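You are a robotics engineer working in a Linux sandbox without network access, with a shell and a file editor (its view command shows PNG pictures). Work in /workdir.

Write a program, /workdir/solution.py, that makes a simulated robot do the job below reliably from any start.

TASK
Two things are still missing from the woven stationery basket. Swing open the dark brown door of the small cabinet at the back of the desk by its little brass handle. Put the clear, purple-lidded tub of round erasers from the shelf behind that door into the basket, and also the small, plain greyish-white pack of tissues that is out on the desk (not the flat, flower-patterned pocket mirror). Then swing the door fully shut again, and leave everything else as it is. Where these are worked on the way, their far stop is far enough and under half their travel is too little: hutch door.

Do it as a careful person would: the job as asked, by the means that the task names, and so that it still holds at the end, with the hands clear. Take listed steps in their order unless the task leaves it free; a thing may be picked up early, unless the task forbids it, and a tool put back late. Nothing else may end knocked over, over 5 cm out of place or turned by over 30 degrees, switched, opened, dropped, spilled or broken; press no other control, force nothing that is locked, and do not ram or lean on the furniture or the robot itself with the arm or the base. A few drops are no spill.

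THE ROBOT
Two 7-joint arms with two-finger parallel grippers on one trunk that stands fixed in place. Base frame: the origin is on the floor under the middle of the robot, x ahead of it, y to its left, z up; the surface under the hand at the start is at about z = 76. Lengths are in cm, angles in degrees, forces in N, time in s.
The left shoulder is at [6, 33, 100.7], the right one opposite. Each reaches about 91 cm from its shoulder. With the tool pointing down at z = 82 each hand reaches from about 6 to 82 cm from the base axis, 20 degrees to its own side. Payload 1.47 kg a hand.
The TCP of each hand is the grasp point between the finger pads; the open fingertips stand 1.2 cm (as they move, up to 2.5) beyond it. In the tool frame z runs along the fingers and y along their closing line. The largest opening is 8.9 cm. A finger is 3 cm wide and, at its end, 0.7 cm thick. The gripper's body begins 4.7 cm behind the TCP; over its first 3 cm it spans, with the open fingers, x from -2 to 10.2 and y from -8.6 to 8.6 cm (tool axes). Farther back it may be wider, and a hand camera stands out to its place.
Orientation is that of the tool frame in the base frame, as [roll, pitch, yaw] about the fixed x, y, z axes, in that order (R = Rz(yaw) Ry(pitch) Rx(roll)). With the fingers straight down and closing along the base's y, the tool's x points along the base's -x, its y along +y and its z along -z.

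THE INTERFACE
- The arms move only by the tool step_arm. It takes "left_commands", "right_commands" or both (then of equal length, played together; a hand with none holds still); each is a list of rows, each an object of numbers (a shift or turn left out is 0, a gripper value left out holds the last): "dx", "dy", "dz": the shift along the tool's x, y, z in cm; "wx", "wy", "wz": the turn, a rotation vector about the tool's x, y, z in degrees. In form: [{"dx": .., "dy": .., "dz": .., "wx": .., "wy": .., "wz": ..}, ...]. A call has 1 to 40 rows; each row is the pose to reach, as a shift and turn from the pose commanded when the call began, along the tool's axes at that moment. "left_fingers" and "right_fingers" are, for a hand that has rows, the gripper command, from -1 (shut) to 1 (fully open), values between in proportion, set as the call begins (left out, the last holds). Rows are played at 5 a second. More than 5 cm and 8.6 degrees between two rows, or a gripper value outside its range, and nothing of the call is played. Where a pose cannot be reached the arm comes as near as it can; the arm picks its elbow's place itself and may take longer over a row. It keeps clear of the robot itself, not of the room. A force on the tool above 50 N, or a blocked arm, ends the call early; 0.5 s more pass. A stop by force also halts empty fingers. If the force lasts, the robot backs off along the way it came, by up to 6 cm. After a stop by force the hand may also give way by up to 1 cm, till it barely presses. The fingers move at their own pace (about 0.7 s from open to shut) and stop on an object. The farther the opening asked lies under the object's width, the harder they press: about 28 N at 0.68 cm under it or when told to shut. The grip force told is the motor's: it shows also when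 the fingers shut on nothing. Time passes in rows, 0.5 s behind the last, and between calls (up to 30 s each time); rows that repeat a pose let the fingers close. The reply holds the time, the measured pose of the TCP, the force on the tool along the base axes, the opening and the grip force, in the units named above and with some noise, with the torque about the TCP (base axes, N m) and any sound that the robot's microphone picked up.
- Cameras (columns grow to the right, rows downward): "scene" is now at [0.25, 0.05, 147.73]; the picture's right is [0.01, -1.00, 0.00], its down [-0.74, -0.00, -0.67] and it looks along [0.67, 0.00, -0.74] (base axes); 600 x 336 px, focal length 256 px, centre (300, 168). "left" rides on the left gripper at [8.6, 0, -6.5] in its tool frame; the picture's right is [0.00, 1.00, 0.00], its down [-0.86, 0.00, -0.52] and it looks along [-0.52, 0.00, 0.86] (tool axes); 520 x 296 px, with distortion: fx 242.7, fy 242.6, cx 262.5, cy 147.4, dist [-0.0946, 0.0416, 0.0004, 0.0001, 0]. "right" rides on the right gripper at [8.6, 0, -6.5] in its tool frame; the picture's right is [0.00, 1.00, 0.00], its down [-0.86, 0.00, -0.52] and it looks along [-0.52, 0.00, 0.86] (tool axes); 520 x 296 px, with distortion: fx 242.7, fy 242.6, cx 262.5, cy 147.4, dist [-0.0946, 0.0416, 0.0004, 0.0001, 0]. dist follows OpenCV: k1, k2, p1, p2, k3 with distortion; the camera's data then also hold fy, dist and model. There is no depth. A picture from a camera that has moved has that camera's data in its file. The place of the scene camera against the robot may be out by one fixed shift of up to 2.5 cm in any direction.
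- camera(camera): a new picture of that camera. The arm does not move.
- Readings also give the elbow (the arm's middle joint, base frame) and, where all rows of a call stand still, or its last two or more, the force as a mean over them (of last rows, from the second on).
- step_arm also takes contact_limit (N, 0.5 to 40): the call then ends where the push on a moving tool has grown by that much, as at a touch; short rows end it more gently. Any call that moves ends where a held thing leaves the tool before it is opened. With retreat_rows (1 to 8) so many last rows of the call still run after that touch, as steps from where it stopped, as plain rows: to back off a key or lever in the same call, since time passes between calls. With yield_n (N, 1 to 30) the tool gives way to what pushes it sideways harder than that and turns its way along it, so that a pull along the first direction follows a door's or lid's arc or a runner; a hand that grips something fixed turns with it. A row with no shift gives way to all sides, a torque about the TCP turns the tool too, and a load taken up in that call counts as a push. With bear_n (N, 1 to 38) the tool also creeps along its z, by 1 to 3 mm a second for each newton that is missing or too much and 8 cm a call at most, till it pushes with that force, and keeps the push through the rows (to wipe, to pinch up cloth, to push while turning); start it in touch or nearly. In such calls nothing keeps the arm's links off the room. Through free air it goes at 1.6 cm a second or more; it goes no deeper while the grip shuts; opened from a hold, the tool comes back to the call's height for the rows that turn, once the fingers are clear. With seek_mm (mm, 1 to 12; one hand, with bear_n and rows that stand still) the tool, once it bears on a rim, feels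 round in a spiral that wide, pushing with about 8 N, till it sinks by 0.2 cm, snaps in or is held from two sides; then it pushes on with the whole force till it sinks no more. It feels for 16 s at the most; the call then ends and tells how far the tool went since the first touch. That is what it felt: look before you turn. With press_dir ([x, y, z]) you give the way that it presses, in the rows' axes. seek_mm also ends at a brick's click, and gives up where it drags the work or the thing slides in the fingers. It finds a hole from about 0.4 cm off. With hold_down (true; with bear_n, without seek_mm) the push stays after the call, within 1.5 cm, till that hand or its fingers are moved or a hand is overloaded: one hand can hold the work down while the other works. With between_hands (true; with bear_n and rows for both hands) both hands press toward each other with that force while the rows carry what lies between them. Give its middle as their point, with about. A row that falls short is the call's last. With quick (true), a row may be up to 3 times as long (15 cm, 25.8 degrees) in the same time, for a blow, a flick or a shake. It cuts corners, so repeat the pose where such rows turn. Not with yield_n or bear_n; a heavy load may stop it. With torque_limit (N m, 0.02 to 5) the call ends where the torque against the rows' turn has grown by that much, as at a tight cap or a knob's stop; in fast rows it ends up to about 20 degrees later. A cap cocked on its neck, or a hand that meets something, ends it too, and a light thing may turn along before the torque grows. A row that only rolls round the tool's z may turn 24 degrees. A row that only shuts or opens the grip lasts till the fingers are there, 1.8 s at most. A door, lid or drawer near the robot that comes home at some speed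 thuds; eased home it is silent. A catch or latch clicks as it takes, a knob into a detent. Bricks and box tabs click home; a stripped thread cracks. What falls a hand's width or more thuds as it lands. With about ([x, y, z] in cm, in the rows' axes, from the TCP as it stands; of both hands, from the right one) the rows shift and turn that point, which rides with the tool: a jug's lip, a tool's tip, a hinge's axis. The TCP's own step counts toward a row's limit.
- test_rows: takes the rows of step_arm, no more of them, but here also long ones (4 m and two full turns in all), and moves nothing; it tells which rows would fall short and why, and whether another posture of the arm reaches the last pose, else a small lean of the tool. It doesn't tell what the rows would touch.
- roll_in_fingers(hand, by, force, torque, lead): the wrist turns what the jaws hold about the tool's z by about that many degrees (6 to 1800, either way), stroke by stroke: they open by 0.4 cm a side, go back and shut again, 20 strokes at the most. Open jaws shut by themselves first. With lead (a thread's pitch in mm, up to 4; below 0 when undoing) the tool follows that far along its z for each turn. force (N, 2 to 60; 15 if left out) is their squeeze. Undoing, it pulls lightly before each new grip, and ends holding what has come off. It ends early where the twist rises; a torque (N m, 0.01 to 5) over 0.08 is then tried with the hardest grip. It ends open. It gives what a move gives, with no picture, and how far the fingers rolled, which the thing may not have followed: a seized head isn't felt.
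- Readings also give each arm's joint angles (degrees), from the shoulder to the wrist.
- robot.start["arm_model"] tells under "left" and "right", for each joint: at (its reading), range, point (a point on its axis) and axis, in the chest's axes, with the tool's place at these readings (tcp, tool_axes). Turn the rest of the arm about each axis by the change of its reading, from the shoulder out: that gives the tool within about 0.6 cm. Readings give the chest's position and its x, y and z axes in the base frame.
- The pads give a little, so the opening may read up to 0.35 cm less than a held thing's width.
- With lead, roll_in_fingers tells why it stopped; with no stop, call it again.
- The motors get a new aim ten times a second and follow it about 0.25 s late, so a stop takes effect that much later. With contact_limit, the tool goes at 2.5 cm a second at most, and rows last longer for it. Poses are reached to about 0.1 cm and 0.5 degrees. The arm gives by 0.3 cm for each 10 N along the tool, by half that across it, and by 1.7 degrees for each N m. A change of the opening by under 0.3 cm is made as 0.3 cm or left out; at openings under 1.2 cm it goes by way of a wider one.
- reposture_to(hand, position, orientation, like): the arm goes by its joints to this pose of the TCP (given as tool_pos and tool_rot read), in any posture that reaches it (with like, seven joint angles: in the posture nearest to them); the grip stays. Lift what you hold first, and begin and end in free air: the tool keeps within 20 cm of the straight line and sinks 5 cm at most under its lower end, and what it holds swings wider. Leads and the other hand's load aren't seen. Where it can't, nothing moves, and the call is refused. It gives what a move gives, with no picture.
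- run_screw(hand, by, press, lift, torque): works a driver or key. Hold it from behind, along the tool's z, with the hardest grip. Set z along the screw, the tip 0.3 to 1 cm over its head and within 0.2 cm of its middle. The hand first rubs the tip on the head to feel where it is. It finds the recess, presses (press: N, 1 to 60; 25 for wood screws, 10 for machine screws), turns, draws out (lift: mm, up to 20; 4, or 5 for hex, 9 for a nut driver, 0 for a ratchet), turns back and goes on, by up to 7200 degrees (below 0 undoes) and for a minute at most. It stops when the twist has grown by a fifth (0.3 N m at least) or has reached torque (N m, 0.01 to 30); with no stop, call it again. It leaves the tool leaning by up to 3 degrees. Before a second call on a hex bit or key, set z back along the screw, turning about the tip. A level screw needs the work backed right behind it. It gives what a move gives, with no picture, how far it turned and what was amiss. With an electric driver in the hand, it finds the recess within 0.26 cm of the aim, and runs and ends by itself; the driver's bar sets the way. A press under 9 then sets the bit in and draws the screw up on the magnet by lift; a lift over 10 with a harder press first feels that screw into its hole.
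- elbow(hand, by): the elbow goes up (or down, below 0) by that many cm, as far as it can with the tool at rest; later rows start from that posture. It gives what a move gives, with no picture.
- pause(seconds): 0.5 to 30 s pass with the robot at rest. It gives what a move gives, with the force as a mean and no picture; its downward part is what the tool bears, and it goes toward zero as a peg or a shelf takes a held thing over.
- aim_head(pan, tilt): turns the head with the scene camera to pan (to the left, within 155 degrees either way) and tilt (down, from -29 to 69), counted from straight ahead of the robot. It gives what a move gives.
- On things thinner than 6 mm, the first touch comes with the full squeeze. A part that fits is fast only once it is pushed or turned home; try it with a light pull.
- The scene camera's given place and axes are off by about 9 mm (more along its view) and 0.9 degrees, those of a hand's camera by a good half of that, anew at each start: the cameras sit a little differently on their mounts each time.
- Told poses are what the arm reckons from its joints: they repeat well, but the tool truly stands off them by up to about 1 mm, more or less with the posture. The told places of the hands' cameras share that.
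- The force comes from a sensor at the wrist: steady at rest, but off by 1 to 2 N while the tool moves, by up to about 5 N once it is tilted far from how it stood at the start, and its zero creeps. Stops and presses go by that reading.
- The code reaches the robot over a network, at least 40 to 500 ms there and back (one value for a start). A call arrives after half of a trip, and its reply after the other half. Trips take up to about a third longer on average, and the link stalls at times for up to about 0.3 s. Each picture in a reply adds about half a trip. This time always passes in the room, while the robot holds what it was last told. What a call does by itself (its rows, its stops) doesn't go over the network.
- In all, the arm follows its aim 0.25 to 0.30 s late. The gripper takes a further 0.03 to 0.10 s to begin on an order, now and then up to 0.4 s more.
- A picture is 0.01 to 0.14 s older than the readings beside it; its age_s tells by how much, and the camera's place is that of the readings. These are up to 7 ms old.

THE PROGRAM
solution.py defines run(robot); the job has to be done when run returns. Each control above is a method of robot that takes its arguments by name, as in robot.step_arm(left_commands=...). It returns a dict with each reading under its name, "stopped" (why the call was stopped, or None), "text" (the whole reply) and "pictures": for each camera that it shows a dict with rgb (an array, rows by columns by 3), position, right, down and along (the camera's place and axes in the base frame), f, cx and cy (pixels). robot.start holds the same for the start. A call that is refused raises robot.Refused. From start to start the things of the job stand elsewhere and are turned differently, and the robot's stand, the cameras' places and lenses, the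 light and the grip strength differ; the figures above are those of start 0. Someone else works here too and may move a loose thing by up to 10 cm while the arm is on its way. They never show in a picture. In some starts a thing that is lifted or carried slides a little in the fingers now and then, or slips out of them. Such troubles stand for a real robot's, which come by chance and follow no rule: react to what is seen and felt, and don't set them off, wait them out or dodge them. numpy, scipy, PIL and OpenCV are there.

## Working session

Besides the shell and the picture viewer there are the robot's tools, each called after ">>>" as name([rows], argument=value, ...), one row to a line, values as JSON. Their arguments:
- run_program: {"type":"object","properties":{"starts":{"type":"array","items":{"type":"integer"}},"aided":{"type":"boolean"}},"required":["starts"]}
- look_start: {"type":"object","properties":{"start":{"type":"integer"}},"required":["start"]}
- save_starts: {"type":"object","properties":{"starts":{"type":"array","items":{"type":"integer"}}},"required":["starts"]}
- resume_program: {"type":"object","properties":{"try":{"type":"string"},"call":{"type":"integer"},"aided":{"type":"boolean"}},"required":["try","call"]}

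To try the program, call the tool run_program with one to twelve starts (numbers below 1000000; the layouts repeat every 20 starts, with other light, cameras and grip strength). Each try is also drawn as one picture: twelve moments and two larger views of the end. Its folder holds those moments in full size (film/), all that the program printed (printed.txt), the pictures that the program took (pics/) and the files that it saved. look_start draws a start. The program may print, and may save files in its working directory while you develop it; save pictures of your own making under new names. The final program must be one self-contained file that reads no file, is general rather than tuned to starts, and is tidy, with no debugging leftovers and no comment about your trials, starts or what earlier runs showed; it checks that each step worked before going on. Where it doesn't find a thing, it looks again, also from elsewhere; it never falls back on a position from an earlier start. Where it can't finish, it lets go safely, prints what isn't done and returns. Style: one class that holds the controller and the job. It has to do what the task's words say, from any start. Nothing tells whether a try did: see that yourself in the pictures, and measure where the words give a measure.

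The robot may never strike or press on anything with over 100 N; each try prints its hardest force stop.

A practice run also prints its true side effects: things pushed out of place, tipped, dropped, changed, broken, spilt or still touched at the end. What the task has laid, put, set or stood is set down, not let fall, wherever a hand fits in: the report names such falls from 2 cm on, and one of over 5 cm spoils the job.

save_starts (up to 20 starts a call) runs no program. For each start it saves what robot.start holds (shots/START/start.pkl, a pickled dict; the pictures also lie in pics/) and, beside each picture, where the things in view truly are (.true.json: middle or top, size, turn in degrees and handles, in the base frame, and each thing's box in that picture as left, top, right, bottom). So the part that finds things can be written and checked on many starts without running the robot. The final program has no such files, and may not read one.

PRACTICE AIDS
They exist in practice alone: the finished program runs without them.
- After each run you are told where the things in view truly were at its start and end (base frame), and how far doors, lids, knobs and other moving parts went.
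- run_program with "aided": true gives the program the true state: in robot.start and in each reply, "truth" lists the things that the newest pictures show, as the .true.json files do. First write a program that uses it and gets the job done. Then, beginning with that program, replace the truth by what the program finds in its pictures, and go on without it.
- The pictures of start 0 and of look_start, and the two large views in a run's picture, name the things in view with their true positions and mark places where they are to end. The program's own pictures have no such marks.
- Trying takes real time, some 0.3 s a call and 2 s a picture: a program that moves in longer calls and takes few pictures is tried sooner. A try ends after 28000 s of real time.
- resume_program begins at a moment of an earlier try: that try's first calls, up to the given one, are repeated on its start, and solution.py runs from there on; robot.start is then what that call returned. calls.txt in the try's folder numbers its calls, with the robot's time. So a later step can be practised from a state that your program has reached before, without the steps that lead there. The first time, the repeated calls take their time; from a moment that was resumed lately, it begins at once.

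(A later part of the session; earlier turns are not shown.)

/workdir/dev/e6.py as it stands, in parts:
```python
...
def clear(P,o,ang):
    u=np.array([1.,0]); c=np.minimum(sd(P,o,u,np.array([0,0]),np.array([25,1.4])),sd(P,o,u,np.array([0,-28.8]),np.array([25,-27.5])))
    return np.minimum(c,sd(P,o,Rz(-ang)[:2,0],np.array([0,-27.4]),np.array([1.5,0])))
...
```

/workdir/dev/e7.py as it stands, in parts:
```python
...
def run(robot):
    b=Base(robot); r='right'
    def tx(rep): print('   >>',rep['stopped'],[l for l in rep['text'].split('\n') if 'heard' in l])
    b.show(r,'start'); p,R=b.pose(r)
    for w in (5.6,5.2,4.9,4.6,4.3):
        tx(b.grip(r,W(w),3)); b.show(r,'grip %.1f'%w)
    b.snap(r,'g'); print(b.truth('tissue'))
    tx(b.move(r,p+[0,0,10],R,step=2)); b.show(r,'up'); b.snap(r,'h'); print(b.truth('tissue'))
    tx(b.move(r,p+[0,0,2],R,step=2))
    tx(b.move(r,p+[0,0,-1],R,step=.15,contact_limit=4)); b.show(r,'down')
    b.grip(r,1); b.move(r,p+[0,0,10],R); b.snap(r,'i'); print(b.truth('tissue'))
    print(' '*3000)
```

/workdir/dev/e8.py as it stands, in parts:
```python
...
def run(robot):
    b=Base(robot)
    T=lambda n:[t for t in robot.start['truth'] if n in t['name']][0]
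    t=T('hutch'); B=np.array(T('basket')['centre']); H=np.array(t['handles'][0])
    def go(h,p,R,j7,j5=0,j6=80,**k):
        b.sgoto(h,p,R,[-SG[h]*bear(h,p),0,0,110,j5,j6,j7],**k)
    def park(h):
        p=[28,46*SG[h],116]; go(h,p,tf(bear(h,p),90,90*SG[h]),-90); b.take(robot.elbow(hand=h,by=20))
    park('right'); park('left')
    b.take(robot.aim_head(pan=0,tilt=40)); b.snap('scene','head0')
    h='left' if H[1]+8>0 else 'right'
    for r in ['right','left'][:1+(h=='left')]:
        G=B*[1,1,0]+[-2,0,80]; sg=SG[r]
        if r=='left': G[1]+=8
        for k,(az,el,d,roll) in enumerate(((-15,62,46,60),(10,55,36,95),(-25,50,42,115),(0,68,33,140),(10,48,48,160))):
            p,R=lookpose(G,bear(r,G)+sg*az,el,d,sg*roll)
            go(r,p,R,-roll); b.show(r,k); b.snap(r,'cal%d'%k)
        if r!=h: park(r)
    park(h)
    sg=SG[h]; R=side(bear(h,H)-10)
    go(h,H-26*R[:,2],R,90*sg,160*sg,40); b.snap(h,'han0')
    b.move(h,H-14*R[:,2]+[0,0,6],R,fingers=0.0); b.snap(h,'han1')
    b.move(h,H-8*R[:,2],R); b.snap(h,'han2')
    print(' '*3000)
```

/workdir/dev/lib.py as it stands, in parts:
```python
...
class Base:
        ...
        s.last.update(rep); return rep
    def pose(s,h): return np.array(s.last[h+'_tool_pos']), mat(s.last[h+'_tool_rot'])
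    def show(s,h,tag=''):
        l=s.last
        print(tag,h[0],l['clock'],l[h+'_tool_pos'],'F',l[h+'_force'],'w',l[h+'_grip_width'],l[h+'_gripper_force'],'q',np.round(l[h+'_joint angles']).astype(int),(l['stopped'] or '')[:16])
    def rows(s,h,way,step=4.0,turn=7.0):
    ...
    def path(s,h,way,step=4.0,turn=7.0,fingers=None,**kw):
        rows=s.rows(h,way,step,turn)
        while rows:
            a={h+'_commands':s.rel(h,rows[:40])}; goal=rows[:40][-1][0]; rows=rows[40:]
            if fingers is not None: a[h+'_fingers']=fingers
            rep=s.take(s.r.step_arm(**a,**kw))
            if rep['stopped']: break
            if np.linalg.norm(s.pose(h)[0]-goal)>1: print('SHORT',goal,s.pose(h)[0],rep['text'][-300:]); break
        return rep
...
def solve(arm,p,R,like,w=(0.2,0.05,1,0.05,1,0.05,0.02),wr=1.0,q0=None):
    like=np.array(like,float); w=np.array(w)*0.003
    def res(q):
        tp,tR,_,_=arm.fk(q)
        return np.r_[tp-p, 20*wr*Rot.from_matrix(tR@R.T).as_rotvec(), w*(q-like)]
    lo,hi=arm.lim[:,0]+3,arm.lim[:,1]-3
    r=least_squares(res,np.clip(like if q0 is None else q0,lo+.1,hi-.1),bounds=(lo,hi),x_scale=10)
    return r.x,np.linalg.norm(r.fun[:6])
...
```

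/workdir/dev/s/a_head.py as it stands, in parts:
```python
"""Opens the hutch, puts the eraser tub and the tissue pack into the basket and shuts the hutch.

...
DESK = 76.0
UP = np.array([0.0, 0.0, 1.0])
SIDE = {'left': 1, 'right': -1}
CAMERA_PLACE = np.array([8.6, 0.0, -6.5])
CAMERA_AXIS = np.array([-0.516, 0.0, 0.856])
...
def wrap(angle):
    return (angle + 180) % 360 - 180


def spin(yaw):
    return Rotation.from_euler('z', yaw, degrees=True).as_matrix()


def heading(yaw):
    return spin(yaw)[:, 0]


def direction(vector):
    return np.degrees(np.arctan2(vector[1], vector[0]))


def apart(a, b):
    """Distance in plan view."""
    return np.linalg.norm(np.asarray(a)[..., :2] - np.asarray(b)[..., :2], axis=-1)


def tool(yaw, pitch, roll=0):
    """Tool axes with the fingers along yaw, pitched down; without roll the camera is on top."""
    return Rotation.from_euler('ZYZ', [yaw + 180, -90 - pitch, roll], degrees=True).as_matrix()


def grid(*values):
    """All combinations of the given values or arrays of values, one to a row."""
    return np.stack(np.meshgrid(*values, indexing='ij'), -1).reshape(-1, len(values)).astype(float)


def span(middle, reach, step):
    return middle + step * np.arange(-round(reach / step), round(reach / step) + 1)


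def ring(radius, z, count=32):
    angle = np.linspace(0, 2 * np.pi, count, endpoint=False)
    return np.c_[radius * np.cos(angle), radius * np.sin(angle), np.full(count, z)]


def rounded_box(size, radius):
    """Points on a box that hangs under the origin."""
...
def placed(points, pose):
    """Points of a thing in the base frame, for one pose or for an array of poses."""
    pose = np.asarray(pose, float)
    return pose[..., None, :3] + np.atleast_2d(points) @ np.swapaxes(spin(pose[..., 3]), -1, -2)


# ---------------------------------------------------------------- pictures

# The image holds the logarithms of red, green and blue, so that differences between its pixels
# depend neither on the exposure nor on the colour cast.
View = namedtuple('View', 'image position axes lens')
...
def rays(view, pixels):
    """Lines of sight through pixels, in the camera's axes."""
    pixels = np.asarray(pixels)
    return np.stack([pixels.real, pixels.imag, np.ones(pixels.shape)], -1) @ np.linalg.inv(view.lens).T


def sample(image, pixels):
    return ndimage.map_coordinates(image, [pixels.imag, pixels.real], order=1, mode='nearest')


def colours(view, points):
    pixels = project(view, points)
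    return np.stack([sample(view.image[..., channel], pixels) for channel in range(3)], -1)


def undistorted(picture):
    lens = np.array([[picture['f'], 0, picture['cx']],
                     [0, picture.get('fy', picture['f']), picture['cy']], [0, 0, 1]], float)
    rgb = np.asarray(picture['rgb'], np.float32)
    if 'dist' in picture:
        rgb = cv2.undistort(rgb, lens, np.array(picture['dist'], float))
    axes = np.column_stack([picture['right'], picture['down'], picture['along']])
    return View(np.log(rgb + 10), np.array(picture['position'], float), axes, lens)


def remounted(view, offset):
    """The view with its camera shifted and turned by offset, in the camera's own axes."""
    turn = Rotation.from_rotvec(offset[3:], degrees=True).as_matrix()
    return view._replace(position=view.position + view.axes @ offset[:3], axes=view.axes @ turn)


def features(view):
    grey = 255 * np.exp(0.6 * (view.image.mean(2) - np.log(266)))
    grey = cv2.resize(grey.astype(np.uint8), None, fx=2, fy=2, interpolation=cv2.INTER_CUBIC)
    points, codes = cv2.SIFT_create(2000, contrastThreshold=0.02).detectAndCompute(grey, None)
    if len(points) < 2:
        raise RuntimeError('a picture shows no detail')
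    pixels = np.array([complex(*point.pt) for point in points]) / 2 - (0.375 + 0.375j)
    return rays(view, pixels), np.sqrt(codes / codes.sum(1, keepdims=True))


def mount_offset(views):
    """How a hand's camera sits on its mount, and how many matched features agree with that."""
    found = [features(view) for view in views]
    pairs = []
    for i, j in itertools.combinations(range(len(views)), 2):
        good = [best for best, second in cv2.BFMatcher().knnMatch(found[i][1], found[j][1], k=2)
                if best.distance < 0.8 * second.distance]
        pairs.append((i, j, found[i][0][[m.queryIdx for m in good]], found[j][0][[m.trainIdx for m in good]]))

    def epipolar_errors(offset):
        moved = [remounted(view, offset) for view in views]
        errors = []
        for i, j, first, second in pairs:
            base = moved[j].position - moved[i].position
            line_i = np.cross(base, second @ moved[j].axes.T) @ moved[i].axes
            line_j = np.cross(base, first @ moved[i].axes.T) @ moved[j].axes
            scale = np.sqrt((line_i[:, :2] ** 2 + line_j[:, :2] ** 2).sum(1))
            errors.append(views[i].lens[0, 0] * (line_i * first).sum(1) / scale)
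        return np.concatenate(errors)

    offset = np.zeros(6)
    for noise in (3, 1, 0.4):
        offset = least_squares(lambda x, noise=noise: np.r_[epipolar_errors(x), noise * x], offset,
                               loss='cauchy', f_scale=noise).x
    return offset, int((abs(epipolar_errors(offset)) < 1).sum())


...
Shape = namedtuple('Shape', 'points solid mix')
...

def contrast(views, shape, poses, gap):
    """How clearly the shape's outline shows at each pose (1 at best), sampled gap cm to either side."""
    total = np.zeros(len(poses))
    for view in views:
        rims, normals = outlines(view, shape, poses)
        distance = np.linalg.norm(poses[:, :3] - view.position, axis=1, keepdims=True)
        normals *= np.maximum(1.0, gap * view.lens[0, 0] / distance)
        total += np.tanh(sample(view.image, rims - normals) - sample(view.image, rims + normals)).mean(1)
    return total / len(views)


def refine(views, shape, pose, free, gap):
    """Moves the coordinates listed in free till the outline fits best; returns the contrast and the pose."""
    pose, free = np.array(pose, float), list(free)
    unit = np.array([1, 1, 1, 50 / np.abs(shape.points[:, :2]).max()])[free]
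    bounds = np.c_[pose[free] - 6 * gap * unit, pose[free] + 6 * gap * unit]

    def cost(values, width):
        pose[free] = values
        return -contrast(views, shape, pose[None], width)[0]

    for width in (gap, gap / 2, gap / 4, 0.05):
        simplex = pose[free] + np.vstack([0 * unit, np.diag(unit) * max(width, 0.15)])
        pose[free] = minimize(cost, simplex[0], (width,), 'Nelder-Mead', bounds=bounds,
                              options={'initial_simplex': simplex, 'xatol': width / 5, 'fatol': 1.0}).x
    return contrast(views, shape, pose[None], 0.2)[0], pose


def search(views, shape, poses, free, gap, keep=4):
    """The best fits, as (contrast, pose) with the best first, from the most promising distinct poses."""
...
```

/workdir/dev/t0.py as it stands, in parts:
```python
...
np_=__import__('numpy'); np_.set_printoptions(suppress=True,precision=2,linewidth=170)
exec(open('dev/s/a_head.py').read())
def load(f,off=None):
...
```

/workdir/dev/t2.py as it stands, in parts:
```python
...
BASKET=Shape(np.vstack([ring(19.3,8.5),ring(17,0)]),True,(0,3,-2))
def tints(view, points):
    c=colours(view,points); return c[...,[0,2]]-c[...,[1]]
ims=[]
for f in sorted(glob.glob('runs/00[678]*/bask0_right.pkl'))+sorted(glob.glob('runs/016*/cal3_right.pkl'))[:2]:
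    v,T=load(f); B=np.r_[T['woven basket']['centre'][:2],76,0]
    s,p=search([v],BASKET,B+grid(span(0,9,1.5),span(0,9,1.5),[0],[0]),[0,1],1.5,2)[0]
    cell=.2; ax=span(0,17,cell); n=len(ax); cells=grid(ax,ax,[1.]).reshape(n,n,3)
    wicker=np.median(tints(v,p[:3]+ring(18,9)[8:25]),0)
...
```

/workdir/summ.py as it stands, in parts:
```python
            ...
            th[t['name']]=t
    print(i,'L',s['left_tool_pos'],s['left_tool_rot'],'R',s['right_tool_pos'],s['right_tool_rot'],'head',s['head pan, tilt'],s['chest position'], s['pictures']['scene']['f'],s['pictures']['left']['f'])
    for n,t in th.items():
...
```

```bash
cd /workdir; python3 - <<'E'
s=open('dev/s/a_head.py').read()
s=s.replace('''def contrast(views, shape, poses, gap):''','''def contrast(views, shape, poses, gap, gain=1.0):''')
s=s.replace("total += np.tanh(sample(view.image, rims - normals) - sample(view.image, rims + normals)).mean(1)",
 "step = sample(view.image, rims - normals) - sample(view.image, rims + normals)\n        total += np.tanh(gain * step).mean(1)")
s=s.replace('''    def cost(values, width):
        pose[free] = values
        return -contrast(views, shape, pose[None], width)[0]

    for width in (gap, gap / 2, gap / 4, 0.05):''','''    def cost(values, width, gain):
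        pose[free] = values
        return -contrast(views, shape, pose[None], width, gain)[0]

    for width, gain in ((gap, 1), (gap / 2, 1), (gap / 4, 0.6), (gap / 10, 0.4)):''')
s=s.replace("simplex[0], (width,), 'Nelder-Mead'","simplex[0], (width, gain), 'Nelder-Mead'")
s=s.replace("return contrast(views, shape, pose[None], 0.2)[0], pose","return contrast(views, shape, pose[None], gap / 2)[0], pose")
s=s.replace('''        good = [best for best, second in cv2.BFMatcher().knnMatch(found[i][1], found[j][1], k=2)
                if best.distance < 0.8 * second.distance]
        pairs.append((i, j, found[i][0][[m.queryIdx for m in good]], found[j][0][[m.trainIdx for m in good]]))
''','''        pairs.append((i, j, *matched(found[i], found[j])))
''')
s=s.replace('''    pairs = []
    for i, j in itertools.combinations(range(len(views)), 2):
        pairs.append((i, j, *matched(found[i], found[j])))
''','''    pairs = [(i, j, *matched(found[i], found[j])) for i, j in itertools.combinations(range(len(views)), 2)]
''')
s=s.replace('''def mount_offset(views):''','''def matched(first, second):
    """The places of the features that two sets have in common, in each of them."""
    if min(len(first[0]), len(second[0])) < 2:
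        return first[0][:0], second[0][:0]
    good = [best for best, runner_up in cv2.BFMatcher().knnMatch(first[1], second[1], k=2)
            if best.distance < 0.8 * runner_up.distance]
    return first[0][[match.queryIdx for match in good]], second[0][[match.trainIdx for match in good]]


def mount_offset(views):''')
s=s.replace('''def features(view):
''','''def features(view):
    """Lines of sight to the details of a picture, and their descriptions."""
''')
s=s.replace('''def sample(image''','''def at_height(view, sights, z):
    """Where lines of sight meet the level z."""
    sights = sights @ view.axes.T
    return view.position + sights * (z - view.position[2]) / np.minimum(sights[..., 2:], -1e-3)


def sample(image''')
s=s.replace('''def undistorted(''','''def tints(view, points):
    """Red and blue against green."""
    colour = colours(view, points)
    return colour[..., [0, 2]] - colour[..., [1]]


def undistorted(''')
s=s.replace('''

# ---------------------------------------------------------------- pictures
''','''

def local(points, pose):
    return (np.asarray(points)[..., :3] - pose[:3]) @ spin(pose[3])


def box_distance(points, low, high):
    outside = np.maximum(np.subtract(low, points), np.subtract(points, high))
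    return np.linalg.norm(np.maximum(outside, 0), axis=-1) + np.minimum(outside.max(-1), 0)


def turn_between(first, second):
    """The turn from one set of axes to another, as a rotation vector in the first."""
    return Rotation.from_matrix(first.T @ second).as_rotvec(degrees=True)


def interpolate(way, step, turn):
    """Tool poses after the first of way, at most step cm and turn degrees apart."""
    poses = []
    for (start, axes), (end, end_axes) in zip(way, way[1:]):
        rotation = turn_between(axes, end_axes)
        count = int(max(np.linalg.norm(end - start) / step, np.linalg.norm(rotation) / turn)) + 1
        poses += [(start + (end - start) * share, axes @ cv2.Rodrigues(np.radians(rotation) * share)[0])
                  for share in np.arange(1, count + 1) / count]
    return poses


def rows(start, poses):
    """Tool poses as the rows of a call that begins at the pose start."""
    position, axes = start
    return [dict(zip(('dx', 'dy', 'dz', 'wx', 'wy', 'wz'),
                     np.r_[(end - position) @ axes, turn_between(axes, end_axes)].tolist()))
            for end, end_axes in poses]


# ---------------------------------------------------------------- arms

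Chain = namedtuple('Chain', 'side zero limits points axes tcp tool')


def chain_of(start, hand):
    model, chest = start['arm_model'][hand], np.array(start['chest position'])
    axes = np.array(model['axis'], float)
    return Chain(SIDE[hand], np.array(model['at']), np.array(model['range']), model['point'] + chest,
                 axes / np.linalg.norm(axes, axis=1, keepdims=True), model['tcp'] + chest,
                 Rotation.from_matrix(np.transpose(model['tool_axes'])).as_matrix())


def forward(chain, joints):
    """The tool's position and axes, and for each joint a point on its axis and that axis."""
    turn, shift, points, axes = np.eye(3), np.zeros(3), [], []
    for point, axis, angle in zip(chain.points, chain.axes, np.radians(joints - chain.zero)):
        points.append(turn @ point + shift)
        axes.append(turn @ axis)
        step = cv2.Rodrigues(axis * angle)[0]
        shift, turn = shift + turn @ (point - step @ point), turn @ step
    return turn @ chain.tcp + shift, turn @ chain.tool, np.array(points), np.array(axes)


def misfit(chain, joints, position, axes):
    """What the tool lacks to a pose, and how that changes with the joints (per degree)."""
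    tcp, tool_axes, points, lines = forward(chain, joints)
    error = np.r_[position - tcp, 20 * cv2.Rodrigues(axes @ tool_axes.T)[0][:, 0]]
    return error, np.radians(np.vstack([np.cross(lines, tcp - points).T, 20 * lines.T]))


def slack(chain, joints):
    """At least 1 where the joints keep well off their limits, a straight elbow and a straight wrist."""
    joints = np.atleast_2d(joints)
    limits = np.minimum(joints - chain.limits[:, 0], chain.limits[:, 1] - joints).min()
    return min(limits / 9, (joints[:, 3].min() - 26) / 8, joints[:, 5].min() / 15)


def posture(chain, position, axes):
    """The joints that reach a pose with the elbow up and the wrist bent forward, or None."""
    joints = np.array([-chain.side * direction(position - 25 * axes[:, 2] - chain.points[0]), 0, 0, 110, 0, 60, 0])
    for _ in range(2):
        fit = least_squares(lambda q: np.append(misfit(chain, q, position, axes)[0], 0.01 * q[2]), joints,
                            method='lm', max_nfev=300)
        joints = wrap(fit.x)
        if joints[5] > 0:
            return joints if fit.cost < 0.01 and slack(chain, joints) > 0.5 else None
        joints += [0, 0, 0, 0, 180, -2 * joints[5], 180]
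    return None


def rehearse(chain, joints, way):
    """The joints along a way as the robot will pick them (by their least motion), or None."""
    path = []
    for position, axes in interpolate([forward(chain, joints)[:2], *way], 2, 4):
        for _ in range(3):
            error, rate = misfit(chain, joints, position, axes)
            joints = joints + rate.T @ np.linalg.solve(rate @ rate.T + 1e-4 * np.eye(6), error)
        if np.linalg.norm(error) > 0.3:
            return None
        path.append(joints)
    return np.array(path)


def gripper_points(opening):
    """Points on the edges of the fingers, the gripper's body and its camera, in the tool's axes."""
    half = opening / 2
    profile = np.array([(1.5, half + 0.7, 2.2), (1.5, half + 1.45, 1.3), (1.5, half + 1.6, -2.3), (1.5, 7.5, -5.2),
                        (1.5, 7.5, -7), (3.75, 5.3, -9), (3.75, 5.3, -17)])
    edge = np.linspace(profile[:-1], profile[1:], 5).reshape(-1, 1, 3)
    return np.vstack([(edge * grid([-1, 1], [-1, 1], [1])).reshape(-1, 3),
                      grid([5, 10.2], [-2.2, 2.2], [-5, -8]), grid([-5.8], [-2, 2], [-7.5, -11.5])])


def arm_points(chain, joints):
    """The middles of balls of ARM_RADIUS that cover the wrist and the forearm."""
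    tcp, axes, points, lines = forward(chain, joints)
    back = lines[4] * np.sign(lines[4] @ (points[3] - points[4]))
    crank = chain.side * lines[5]
    wrist = points[4] + np.array([0 * back, 6 * crank, 5 * crank + 10 * back, 20 * back])
    return np.vstack([wrist, tcp - 24.7 * axes[:, 2]])


# ---------------------------------------------------------------- pictures
''')
s=s.replace("CAMERA_PLACE =","ARM_RADIUS = 4.6\nCAMERA_PLACE =")
open('dev/s/a_head.py','w').write(s)
E
cat > dev/s/b_things.py <<'E'


def changes(before, after):
    """Places just above the desk where two pictures from the same camera pose differ, largest first."""
    difference = cv2.GaussianBlur(after.image - before.image, (0, 0), 1)
    difference -= cv2.blur(difference, (61, 61))
    mask = ndimage.binary_opening(abs(difference).max(2) > 0.22, np.ones((3, 3)))
    mask = ndimage.binary_closing(mask, iterations=2)
    _, _, stats, middles = cv2.connectedComponentsWithStats(mask.astype(np.uint8))
    order = [k for k in 1 + np.argsort(-stats[1:, cv2.CC_STAT_AREA]) if stats[k, cv2.CC_STAT_AREA] >= 30]
    return at_height(after, rays(after, middles[order] @ (1, 1j)), DESK + 3)


def free_room(view, places):
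    """How far each of the places on the desk is from the nearest thing in the picture."""
    grey = cv2.GaussianBlur(view.image.mean(2), (0, 0), 1)
    edges = cv2.morphologyEx(grey, cv2.MORPH_GRADIENT, np.ones((3, 3), np.uint8)) > 0.22
    things = at_height(view, rays(view, np.argwhere(edges) @ (1j, 1)), DESK)
    return np.array([apart(things, place).min(initial=99) for place in places])


# ---------------------------------------------------------------- the things of the job

# The hutch's origin is on the door's hinge, level with the handle; x points into it, y to the left.
DOOR_WIDTH = 27.5
HANDLE = np.array([-2.8, -21.3, 0.0])
SHELF = -13.7
HUTCH_BOXES = [((0, 0, -31), (26, 1.4, 11.3)), ((0, -51, -31), (26, -DOOR_WIDTH, 11.3)),
               ((-0.5, -51, 9.7), (26, 2, 11.3)), ((1.5, -DOOR_WIDTH, -31), (26, 0, SHELF))]
DOOR_BOX = ((0, -DOOR_WIDTH, -15), (1.5, 0, 9.6))
FRAME = Shape(np.vstack([grid([0], [-DOOR_WIDTH], np.linspace(-14, 9, 24)),
                         grid([0], np.linspace(0.5 - DOOR_WIDTH, -0.5, 24), [9.85]),
                         grid([0], [0], np.linspace(9, -14, 24))]), False, (0, 0, 0.8))
BAR = Shape(np.vstack([ring(0.25, -3.1, 12), ring(0.25, 3.1, 12)])[:, [0, 2, 1]], True, (0, 1, 0))

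# The basket's origin is on the desk under its middle; x points to the notebooks that lean in it.
BASKET = Shape(np.vstack([ring(19.3, 8.5), ring(17, 0)]), True, (0, 3, -2))
BASKET_FLOOR, FLOOR_RADIUS, RIM_RADIUS, RIM_HEIGHT = 1.0, 16.0, 19.7, 9.8

# A stance is a way to rest, with the origin on top; the fingers close along y, from wide to tight.
Stance = namedtuple('Stance', 'shape height wide tight yaws')
Thing = namedtuple('Thing', 'name stances')
LID = Shape(np.vstack([ring(2.5, 0), ring(2.5, -0.9)]), True, (0, -1, 2.5))
TUB_ON_SIDE = np.vstack([ring(2.5, 3.8), ring(2.5, 2.9), ring(1.7, -3.5)])[:, ::-1] - 2.4 * UP
HALF_TURN = np.arange(0, 180, 30)
TUB = Thing('eraser tub', [
    Stance(LID, 7.6, 5.0, 4.4, [0]),
    Stance(Shape(TUB_ON_SIDE, True, (2, 0, 1.5)), 4.8, 4.8, 3.8, np.arange(0, 360, 30))])
PACK = Thing('tissue pack', [
    Stance(Shape(rounded_box((2.2, 5.2, 7.5), 0.5), True, (0, 0, 2.5)), 7.5, 5.2, 4.25, HALF_TURN),
    Stance(Shape(rounded_box((7.5, 5.2, 2.2), 0.5), True, (0, 0, 2.5)), 2.2, 5.2, 4.25, HALF_TURN),
    Stance(Shape(rounded_box((7.5, 2.2, 5.2), 0.5), True, (0, 0, 2.5)), 5.2, 2.2, 1.5, HALF_TURN)])


def basket_spots(view, basket):
    """Poses, in the basket's frame, for the tub on its bare floor and for the pack on its flat blue pad."""
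    cell = 0.2
    side = span(0, 18, cell)
    cells = grid(side, side, [BASKET_FLOOR])
    points = placed(cells, basket).reshape(len(side), len(side), 3)
    wicker = np.median(tints(view, placed(ring(18, 9)[8:25], basket)), 0)
    tint = cv2.GaussianBlur(tints(view, points), (0, 0), 1.2) - wicker
    floor = ((apart(cells, (0, 0)) < FLOOR_RADIUS) & (cells[:, 0] < 4)).reshape(tint.shape[:2])

    bare = ndimage.binary_closing(floor & (abs(tint) < (0.13, 0.2)).all(2))
    room = ndimage.distance_transform_edt(bare) * cell
    tub = cells[ndimage.gaussian_filter(room, 1).argmax()]
    spots = {TUB.name: np.append(tub, direction(tub))} if room.max() > 1.8 else {}

    room = ndimage.distance_transform_edt((abs(tint - (-0.48, 0.4)) < 0.2).all(2)) * cell
    if (room * floor).max() > 1.3:
        pad = cells[(room * floor).argmax()]
        yaw = direction(tub - pad)
        near = cells[apart(cells, pad) < 2]
        lines = near[:, None, :2] + np.outer(span(0, 1.6, 0.8), heading(yaw + 90)[:2])
        room = ndimage.map_coordinates(room, np.moveaxis(lines - side[0], -1, 0) / cell, order=1)
        spots[PACK.name] = np.append(near[room.min(1).argmax()], yaw)
    return spots
E
cat > dev/s/c_job.py <<'E'


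# ---------------------------------------------------------------- the job

HOVER = DESK + 24
CALIBRATION_VIEWS = ((0, 59, 0, 34), (10, 60, -65, 38), (-12, 48, 15, 42), (-18, 60, 70, 40), (12, 72, 115, 38))


class BasketJob:
    def __init__(self, robot):
        self.robot = robot
        self.failures = (RuntimeError, robot.Refused)
        self.state = dict(robot.start)
        self.chains = {hand: chain_of(robot.start, hand) for hand in SIDE}
        self.mounts = {}
        self.head_shift = np.zeros(3)
        self.loads = dict.fromkeys(SIDE)
        self.exits = {hand: [] for hand in SIDE}
        self.hutch = self.handle = self.door_hand = self.basket = None
        self.door_angle = 0.0
        self.marks = self.spots = self.overview = None
        self.standing = []

    # ------------------------------------------------------------ readings and pictures

    def call(self, control, **arguments):
        reply = getattr(self.robot, control)(**arguments)
        self.state.update(reply)
        return reply

    def pose(self, hand):
        axes = Rotation.from_euler('xyz', self.state[hand + '_tool_rot'], degrees=True).as_matrix()
        return np.array(self.state[hand + '_tool_pos'], float), axes

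    def joints(self, hand):
        return np.array(self.state[hand + '_joint angles'], float)

    def force(self, hand):
        return np.array(self.state[hand + '_force'], float)

    def shoulder(self, hand):
        return self.chains[hand].points[0]

    def look(self, hand):
        picture = self.call('camera', camera=hand)['pictures'][hand]
        return remounted(undistorted(picture), self.mounts.get(hand, np.zeros(6)))

    def look_out(self, pan=0, tilt=45):
        """A picture from the head, with both arms out of the way."""
        for hand in SIDE:
            self.park(hand)
        if np.abs(np.subtract(self.state['head pan, tilt'], (pan, tilt))).max() > 0.6:
            self.call('aim_head', pan=pan, tilt=tilt)
        view = undistorted(self.call('camera', camera='scene')['pictures']['scene'])
        return view._replace(position=view.position + self.head_shift)

    # ------------------------------------------------------------ moving

    def play(self, hand, start, poses, opening=None, touch=None):
        """One call of rows; tells why it was stopped, or None."""
        arguments = {hand + '_commands': rows(start, poses)}
        if opening is not None:
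            arguments[hand + '_fingers'] = min(opening / 4.45 - 1, 1.0)
        if touch is not None:
            arguments['contact_limit'] = touch
        return self.call('step_arm', **arguments)['stopped']

    def set_fingers(self, hand, opening):
        self.play(hand, self.pose(hand), [self.pose(hand)], opening)

    def move(self, hand, way, step=4.5, opening=None, touch=None):
        """Takes the tool through the poses of way; with touch, tells whether it met something first."""
        for _ in range(20):
            start = self.pose(hand)
            poses = interpolate([start, *way], step, 8)
            stopped = self.play(hand, start, poses[:40], opening, touch)
            self.check_load(hand)
            if stopped and touch and 'as much as was asked' in stopped:
                return True
            if stopped and 'left the tool' not in stopped:
                raise RuntimeError(f'the {hand} arm was stopped: {stopped}')
            position, axes = self.pose(hand)
            off = [np.linalg.norm(end - position) + np.linalg.norm(turn_between(axes, end_axes)) / 5
                   for end, end_axes in poses[:40]]
            if not stopped and off[-1] > 1.2:
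                break
            way = poses[(int(np.argmin(off)) if stopped else len(off) - 1) + 1:]
            if not way:
                return False
        raise RuntimeError(f'the {hand} arm fell short of its goal')

    def travel(self, hand, position, axes, opening=None):
        """Goes through free air by the joints, so that the wrist never has to flip over."""
        chain = self.chains[hand]
        goal = posture(chain, position, axes)
        if goal is None:
            raise RuntimeError(f'a pose is out of reach of the {hand} arm')
        for hops in range(int(abs(goal - self.joints(hand)).max() / 110) + 1, 0, -1):
            start = self.joints(hand)
            stride = (goal - start) / hops
            path = np.linspace(start, start + stride, int(abs(stride).max() / 5) + 2)[1:]
            way = [forward(chain, joints)[:2] for joints in path]
            self.move(hand, way if hops > 1 else [*way[:-1], (position, axes)], opening=opening)
            if abs(self.joints(hand)[2]) > 20:
                self.call('elbow', hand=hand, by=20)

    def withdraw(self, hand):
        """Leaves a tight place by the way that was noted on entering it."""
        while self.exits[hand]:
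            self.move(hand, self.exits[hand][:1], step=2.5)
            self.exits[hand].pop(0)

    def park(self, hand):
        self.withdraw(hand)
        position = self.shoulder(hand) + (22, 13 * SIDE[hand], 15)
        if np.linalg.norm(self.pose(hand)[0] - position) > 0.5:
            self.travel(hand, position, tool(30 * SIDE[hand], 90, 90 * SIDE[hand]), opening=8.9)
            self.call('elbow', hand=hand, by=20)

    def gaps(self, points):
        """How far points are from the desk, the trunk, the hutch with its door, the basket and what stands about."""
        inside = local(points, self.hutch)
        gaps = [points[..., 2] - DESK, box_distance(points, (-15, -14, 0), (8, 14, 140))]
        gaps += [box_distance(inside, *box) for box in HUTCH_BOXES]
        gaps.append(box_distance(inside @ spin(-self.door_angle), *DOOR_BOX))
        inside = local(points, self.basket)
        radius, height = apart(inside, (0, 0)), inside[..., 2]
        wall = np.maximum(radius - RIM_RADIUS, FLOOR_RADIUS + 0.17 * height - radius)
        gaps.append(np.maximum(wall, height - RIM_HEIGHT))
        gaps.append(np.max([5.2 + 0.35 * height - inside[..., 0], height - 28, radius - 23], 0))
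        gaps += [np.maximum(apart(points, top) - 3, points[..., 2] - top[2]) for top in self.standing]
        return np.min(gaps, 0)

    def gripper_clearance(self, poses, opening):
        points = gripper_points(opening)
        return self.gaps(np.array([position + points @ axes.T for position, axes in poses])).min()

    def arm_clearance(self, hand, path):
        return self.gaps(np.array([arm_points(self.chains[hand], joints) for joints in path])).min() - ARM_RADIUS

    # ------------------------------------------------------------ holding

    def holds(self, hand):
        return self.state[hand + '_gripper_force'] > 2.5

    def grip(self, hand, stance, tight):
        self.set_fingers(hand, tight)
        if self.holds(hand) and self.state[hand + '_gripper_force'] < 7:
            self.set_fingers(hand, tight - 0.35)
        if not self.holds(hand):
            raise RuntimeError('the fingers shut on nothing')
        self.loads[hand] = stance

    def check_load(self, hand):
        if self.loads[hand] is not None and not self.holds(hand):
            self.loads[hand] = None
            raise RuntimeError(f'the {hand} hand lost what it held')

    def set_down(self, hand, position, axes):
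        """Lowers the load till it rests, near the given tool position, then lets go and rises."""
        self.exits[hand] = [(np.append(position[:2], HOVER), axes)]
        if self.move(hand, [(position + 4 * UP, axes)], step=1.5, touch=6):
            raise RuntimeError('something is in the way of setting down')
        if not self.move(hand, [(position - 2.5 * UP, axes)], step=0.18, touch=4):
            raise RuntimeError('nothing takes the load where it was to be set down')
        self.release(hand)
        self.move(hand, [(self.pose(hand)[0] + 6.5 * UP, axes)], step=1.2)
        self.withdraw(hand)

    def release(self, hand):
        stance, self.loads[hand] = self.loads[hand], None
        self.set_fingers(hand, stance.wide + 1.1)

    def recover(self):
        """After a failed step: puts down whatever is held and gets both arms clear."""
        for hand in SIDE:
            if self.loads[hand] is not None:
                try:
                    self.withdraw(hand)
                    self.set_on_desk(hand)
                except self.failures:
                    self.lower_in_place(hand)
            elif self.holds(hand):
                self.set_fingers(hand, self.state[hand + '_grip_width'] + 3)
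            self.park(hand)

    def lower_in_place(self, hand):
        if self.loads[hand] is not None:
            position, axes = self.pose(hand)
            self.exits[hand].insert(0, (position, axes))
            self.move(hand, [(np.append(position[:2], DESK + 2), axes)], step=0.3, touch=4)
            self.release(hand)

    # ------------------------------------------------------------ getting to know the desk

    def survey(self):
        """Finds the hutch and the basket, and calibrates the cameras of the hands that will work."""
        for pan in (0, 25, -25):
            view = self.look_out(pan)
            self.hutch, self.basket = self.spot_hutch(view), self.spot_basket(view)
            if self.hutch is not None and self.basket is not None:
                break
        else:
            raise RuntimeError('the hutch and the basket are not both in sight')
        self.handle = HANDLE
        self.door_hand = 'left' if placed(HANDLE, self.hutch)[0, 1] > -8 else 'right'
        self.map_basket(self.calibrate('right'))
        self.park('right')
        if self.door_hand == 'left':
            self.calibrate('left')
            self.park('left')
        self.measure_hutch()

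    @staticmethod
    def spot_hutch(view):
        poses = grid(span(88, 20, 4), span(15, 55, 1), span(DESK + 31, 8, 1), [0])
        for score, hutch in search([view], FRAME, poses, (0, 1, 2), 0.8, 3):
            bars = np.append(placed(HANDLE, hutch), 0) + grid([0], span(0, 2, 0.3), span(0, 2, 0.3), [0])
            if score > 0.4 and search([view], BAR, bars, (1, 2), 0.3, 1)[0][0] > 0.35:
                return hutch
        return None

    @staticmethod
    def spot_basket(view):
        """The ring of wicker that has the most colourful inside."""
        fits = search([view], BASKET, grid(span(62, 24, 1.5), span(-10, 55, 1.5), [DESK], [0]), (0, 1), 1.5)
        inside = grid(span(0, 10, 1), span(0, 10, 1), [2])
        merits = [score * tints(view, placed(inside, pose)).std(0).mean() for score, pose in fits]
        return fits[np.argmax(merits)][1] if max(merits) > 0.015 else None

    def calibrate(self, hand):
        """Learns how the hand's camera sits from views of the basket; returns the view from straight above."""
        side = SIDE[hand]
        target = placed((-5, 10 if hand == 'left' else -5, 2), self.basket)[0]
        for _ in range(2):
            self.mounts.pop(hand, None)
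            views = []
            for yaw, pitch, roll, distance in CALIBRATION_VIEWS:
                axes = tool(direction(target - self.shoulder(hand)) + side * yaw, pitch, side * roll)
                position = target - axes @ (CAMERA_PLACE + distance * CAMERA_AXIS)
                if posture(self.chains[hand], position, axes) is not None:
                    self.travel(hand, position, axes)
                    views.append(self.look(hand))
            if len(views) >= 3:
                self.mounts[hand], agreeing = mount_offset(views)
                if agreeing > 300:
                    return remounted(views[0], self.mounts[hand])
        raise RuntimeError(f'the {hand} camera could not be calibrated')

    def map_basket(self, view):
        """Notes the free spots in the basket, and marks on its floor to follow it by."""
        poses = self.basket + grid(span(0, 12, 1.5), span(0, 12, 1.5), [0], [0])
        self.basket = search([view], BASKET, poses, (0, 1), 1.5, 2)[0][1]
        self.spots = basket_spots(view, self.basket)
        sights, codes = features(view)
        points = local(at_height(view, sights, DESK + BASKET_FLOOR + 0.5), self.basket)
        low = (apart(points, (0, 0)) < FLOOR_RADIUS) & (points[:, 0] < 7)
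        self.marks = points[low, :2], codes[low]

    def follow_basket(self, view):
        """Updates the basket's pose from the marks on its floor; tells whether they were seen."""
        sights, codes = features(view)
        marks, seen = matched(self.marks, (at_height(view, sights, DESK + BASKET_FLOOR + 0.5)[:, :2], codes))
        if len(marks) < 12:
            return False
        fit, good = cv2.estimateAffinePartial2D(np.float32(marks), np.float32(seen), ransacReprojThreshold=0.4)
        if fit is None or good.sum() < 12 or abs(np.hypot(*fit[:, 0]) - 1) > 0.05:
            return False
        good, yaw = good[:, 0] > 0, direction(fit[:, 0])
        self.basket = np.r_[(seen[good] - marks[good] @ spin(yaw)[:2, :2].T).mean(0), DESK, yaw]
        return True

    # ------------------------------------------------------------ the door

    def open_angle(self):
        return 97 if self.door_hand == 'left' else 85

    def handle_at(self, angle):
        """The pose of the handle with the door swung open by angle."""
        door = self.hutch - (0, 0, 0, angle)
        return np.append(placed(self.handle, door), door[3])

    def handle_grip(self, angle):
        """The tool's pose on the handle. The bar pivots between the pads, so the tool turns less than the door."""
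        first = direction(self.handle_at(0)[:3] - self.shoulder(self.door_hand)) - 10
        last = self.hutch[3] + 52 - self.open_angle()
        axes = tool(first + (last - first) * angle / self.open_angle(), 0, 90)
        return self.handle_at(angle)[:3] - 0.8 * axes[:, 2], axes

    def door_way(self):
        """Poses that lead to the handle: far off, near and raised for a look, just before it, and on it."""
        position, axes = self.handle_grip(self.door_angle)
        near = position - 13 * axes[:, 2]
        return [(near - 12 * heading(self.hutch[3]) + 2 * UP, axes), (near + 7 * UP, axes),
                (position - 5 * axes[:, 2], axes), (position, axes)]

    def measure_hutch(self):
        """Fits the hutch's frame and the handle to views from the hand; that also corrects the head's camera."""
        hand, rough = self.door_hand, self.hutch
        axes = tool(rough[3] - 38, 0, 90)
        aside = placed((0, -DOOR_WIDTH / 2, 5), rough)[0] - axes @ (CAMERA_PLACE + 38 * CAMERA_AXIS)
        views = []
        for position, axes in ((aside, axes), self.door_way()[0]):
            self.travel(hand, position, axes)
            views.append(self.look(hand))
        poses = rough + grid(span(0, 5, 1), span(0, 5, 1), span(0, 5, 1), [0])
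        score, self.hutch = search(views, FRAME, poses, (0, 1, 2, 3), 0.8, 3)[0]
        if score < 0.35:
            raise RuntimeError('the hand does not see the frame of the hutch')
        self.head_shift += (self.hutch - rough)[:3]
        self.exits[hand] = self.door_way()[:1]
        self.move(hand, self.door_way()[1:2], opening=4.4)
        poses = self.handle_at(0) + grid([0], span(0, 3, 0.3), span(0, 3, 0.2), [0])
        score, bar = search([self.look(hand)], BAR, poses, (1, 2), 0.25, 2)[0]
        if score < 0.25:
            raise RuntimeError('the hand does not see the handle')
        self.handle = local(bar, self.hutch)

    def sight_door(self):
        """Brings the hand before the handle and reads the door's angle off it."""
        hand = self.door_hand
        far, near = self.door_way()[:2]
        if not self.exits[hand]:
            self.travel(hand, *far, opening=4.4)
        self.exits[hand] = [far]
        self.move(hand, [near], opening=4.4)
        view = self.look(hand)
        view = view._replace(image=view.image @ np.float32(BAR.mix))
        angles = np.arange(-2, 102, 0.1)
        scores = contrast([view], BAR, np.array([self.handle_at(angle) for angle in angles]), 0.15)
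        scores -= 0.004 * abs(angles - self.door_angle)
        if scores.max() > 0.25:
            self.door_angle = angles[scores.argmax()]

    def swing_door(self, goal):
        """Takes the handle, swings the door to the angle goal and lets go again."""
        hand = self.door_hand
        far, near, close, grip = self.door_way()
        self.exits[hand] = [close, near, far]
        self.move(hand, [close], opening=4.4)
        self.move(hand, [grip], step=0.5, touch=6)
        rest = self.force(hand)
        self.set_fingers(hand, 0)
        try:
            self.follow_arc(hand, goal, rest)
        finally:
            self.set_fingers(hand, 4.4)
            position, axes = self.pose(hand)
            self.exits[hand] = [(position - 6 * axes[:, 2], axes), *self.door_way()[1::-1]]
        self.move(hand, self.exits[hand][:2], step=2.5)
        del self.exits[hand][:2]

    def follow_arc(self, hand, goal, rest):
        """Leads the held handle round the hinge, giving way to the forces across the arc."""
        aim = self.pose(hand)
        give = np.zeros(3)
        while True:
            if not 0.3 < self.state[hand + '_grip_width'] < 1.6:
                raise RuntimeError('the handle is not in the fingers')
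            lever = self.handle_at(self.door_angle)[:3] - self.hutch[:3]
            frame = spin(direction(lever))
            outward, closing, upward = (self.force(hand) - rest) @ frame * (1, -1, 1)
            self.door_angle += direction(self.handle_grip(self.door_angle)[0] - self.hutch[:3]) * 0
            raise NotImplementedError
E
```

```text
(no output)
```

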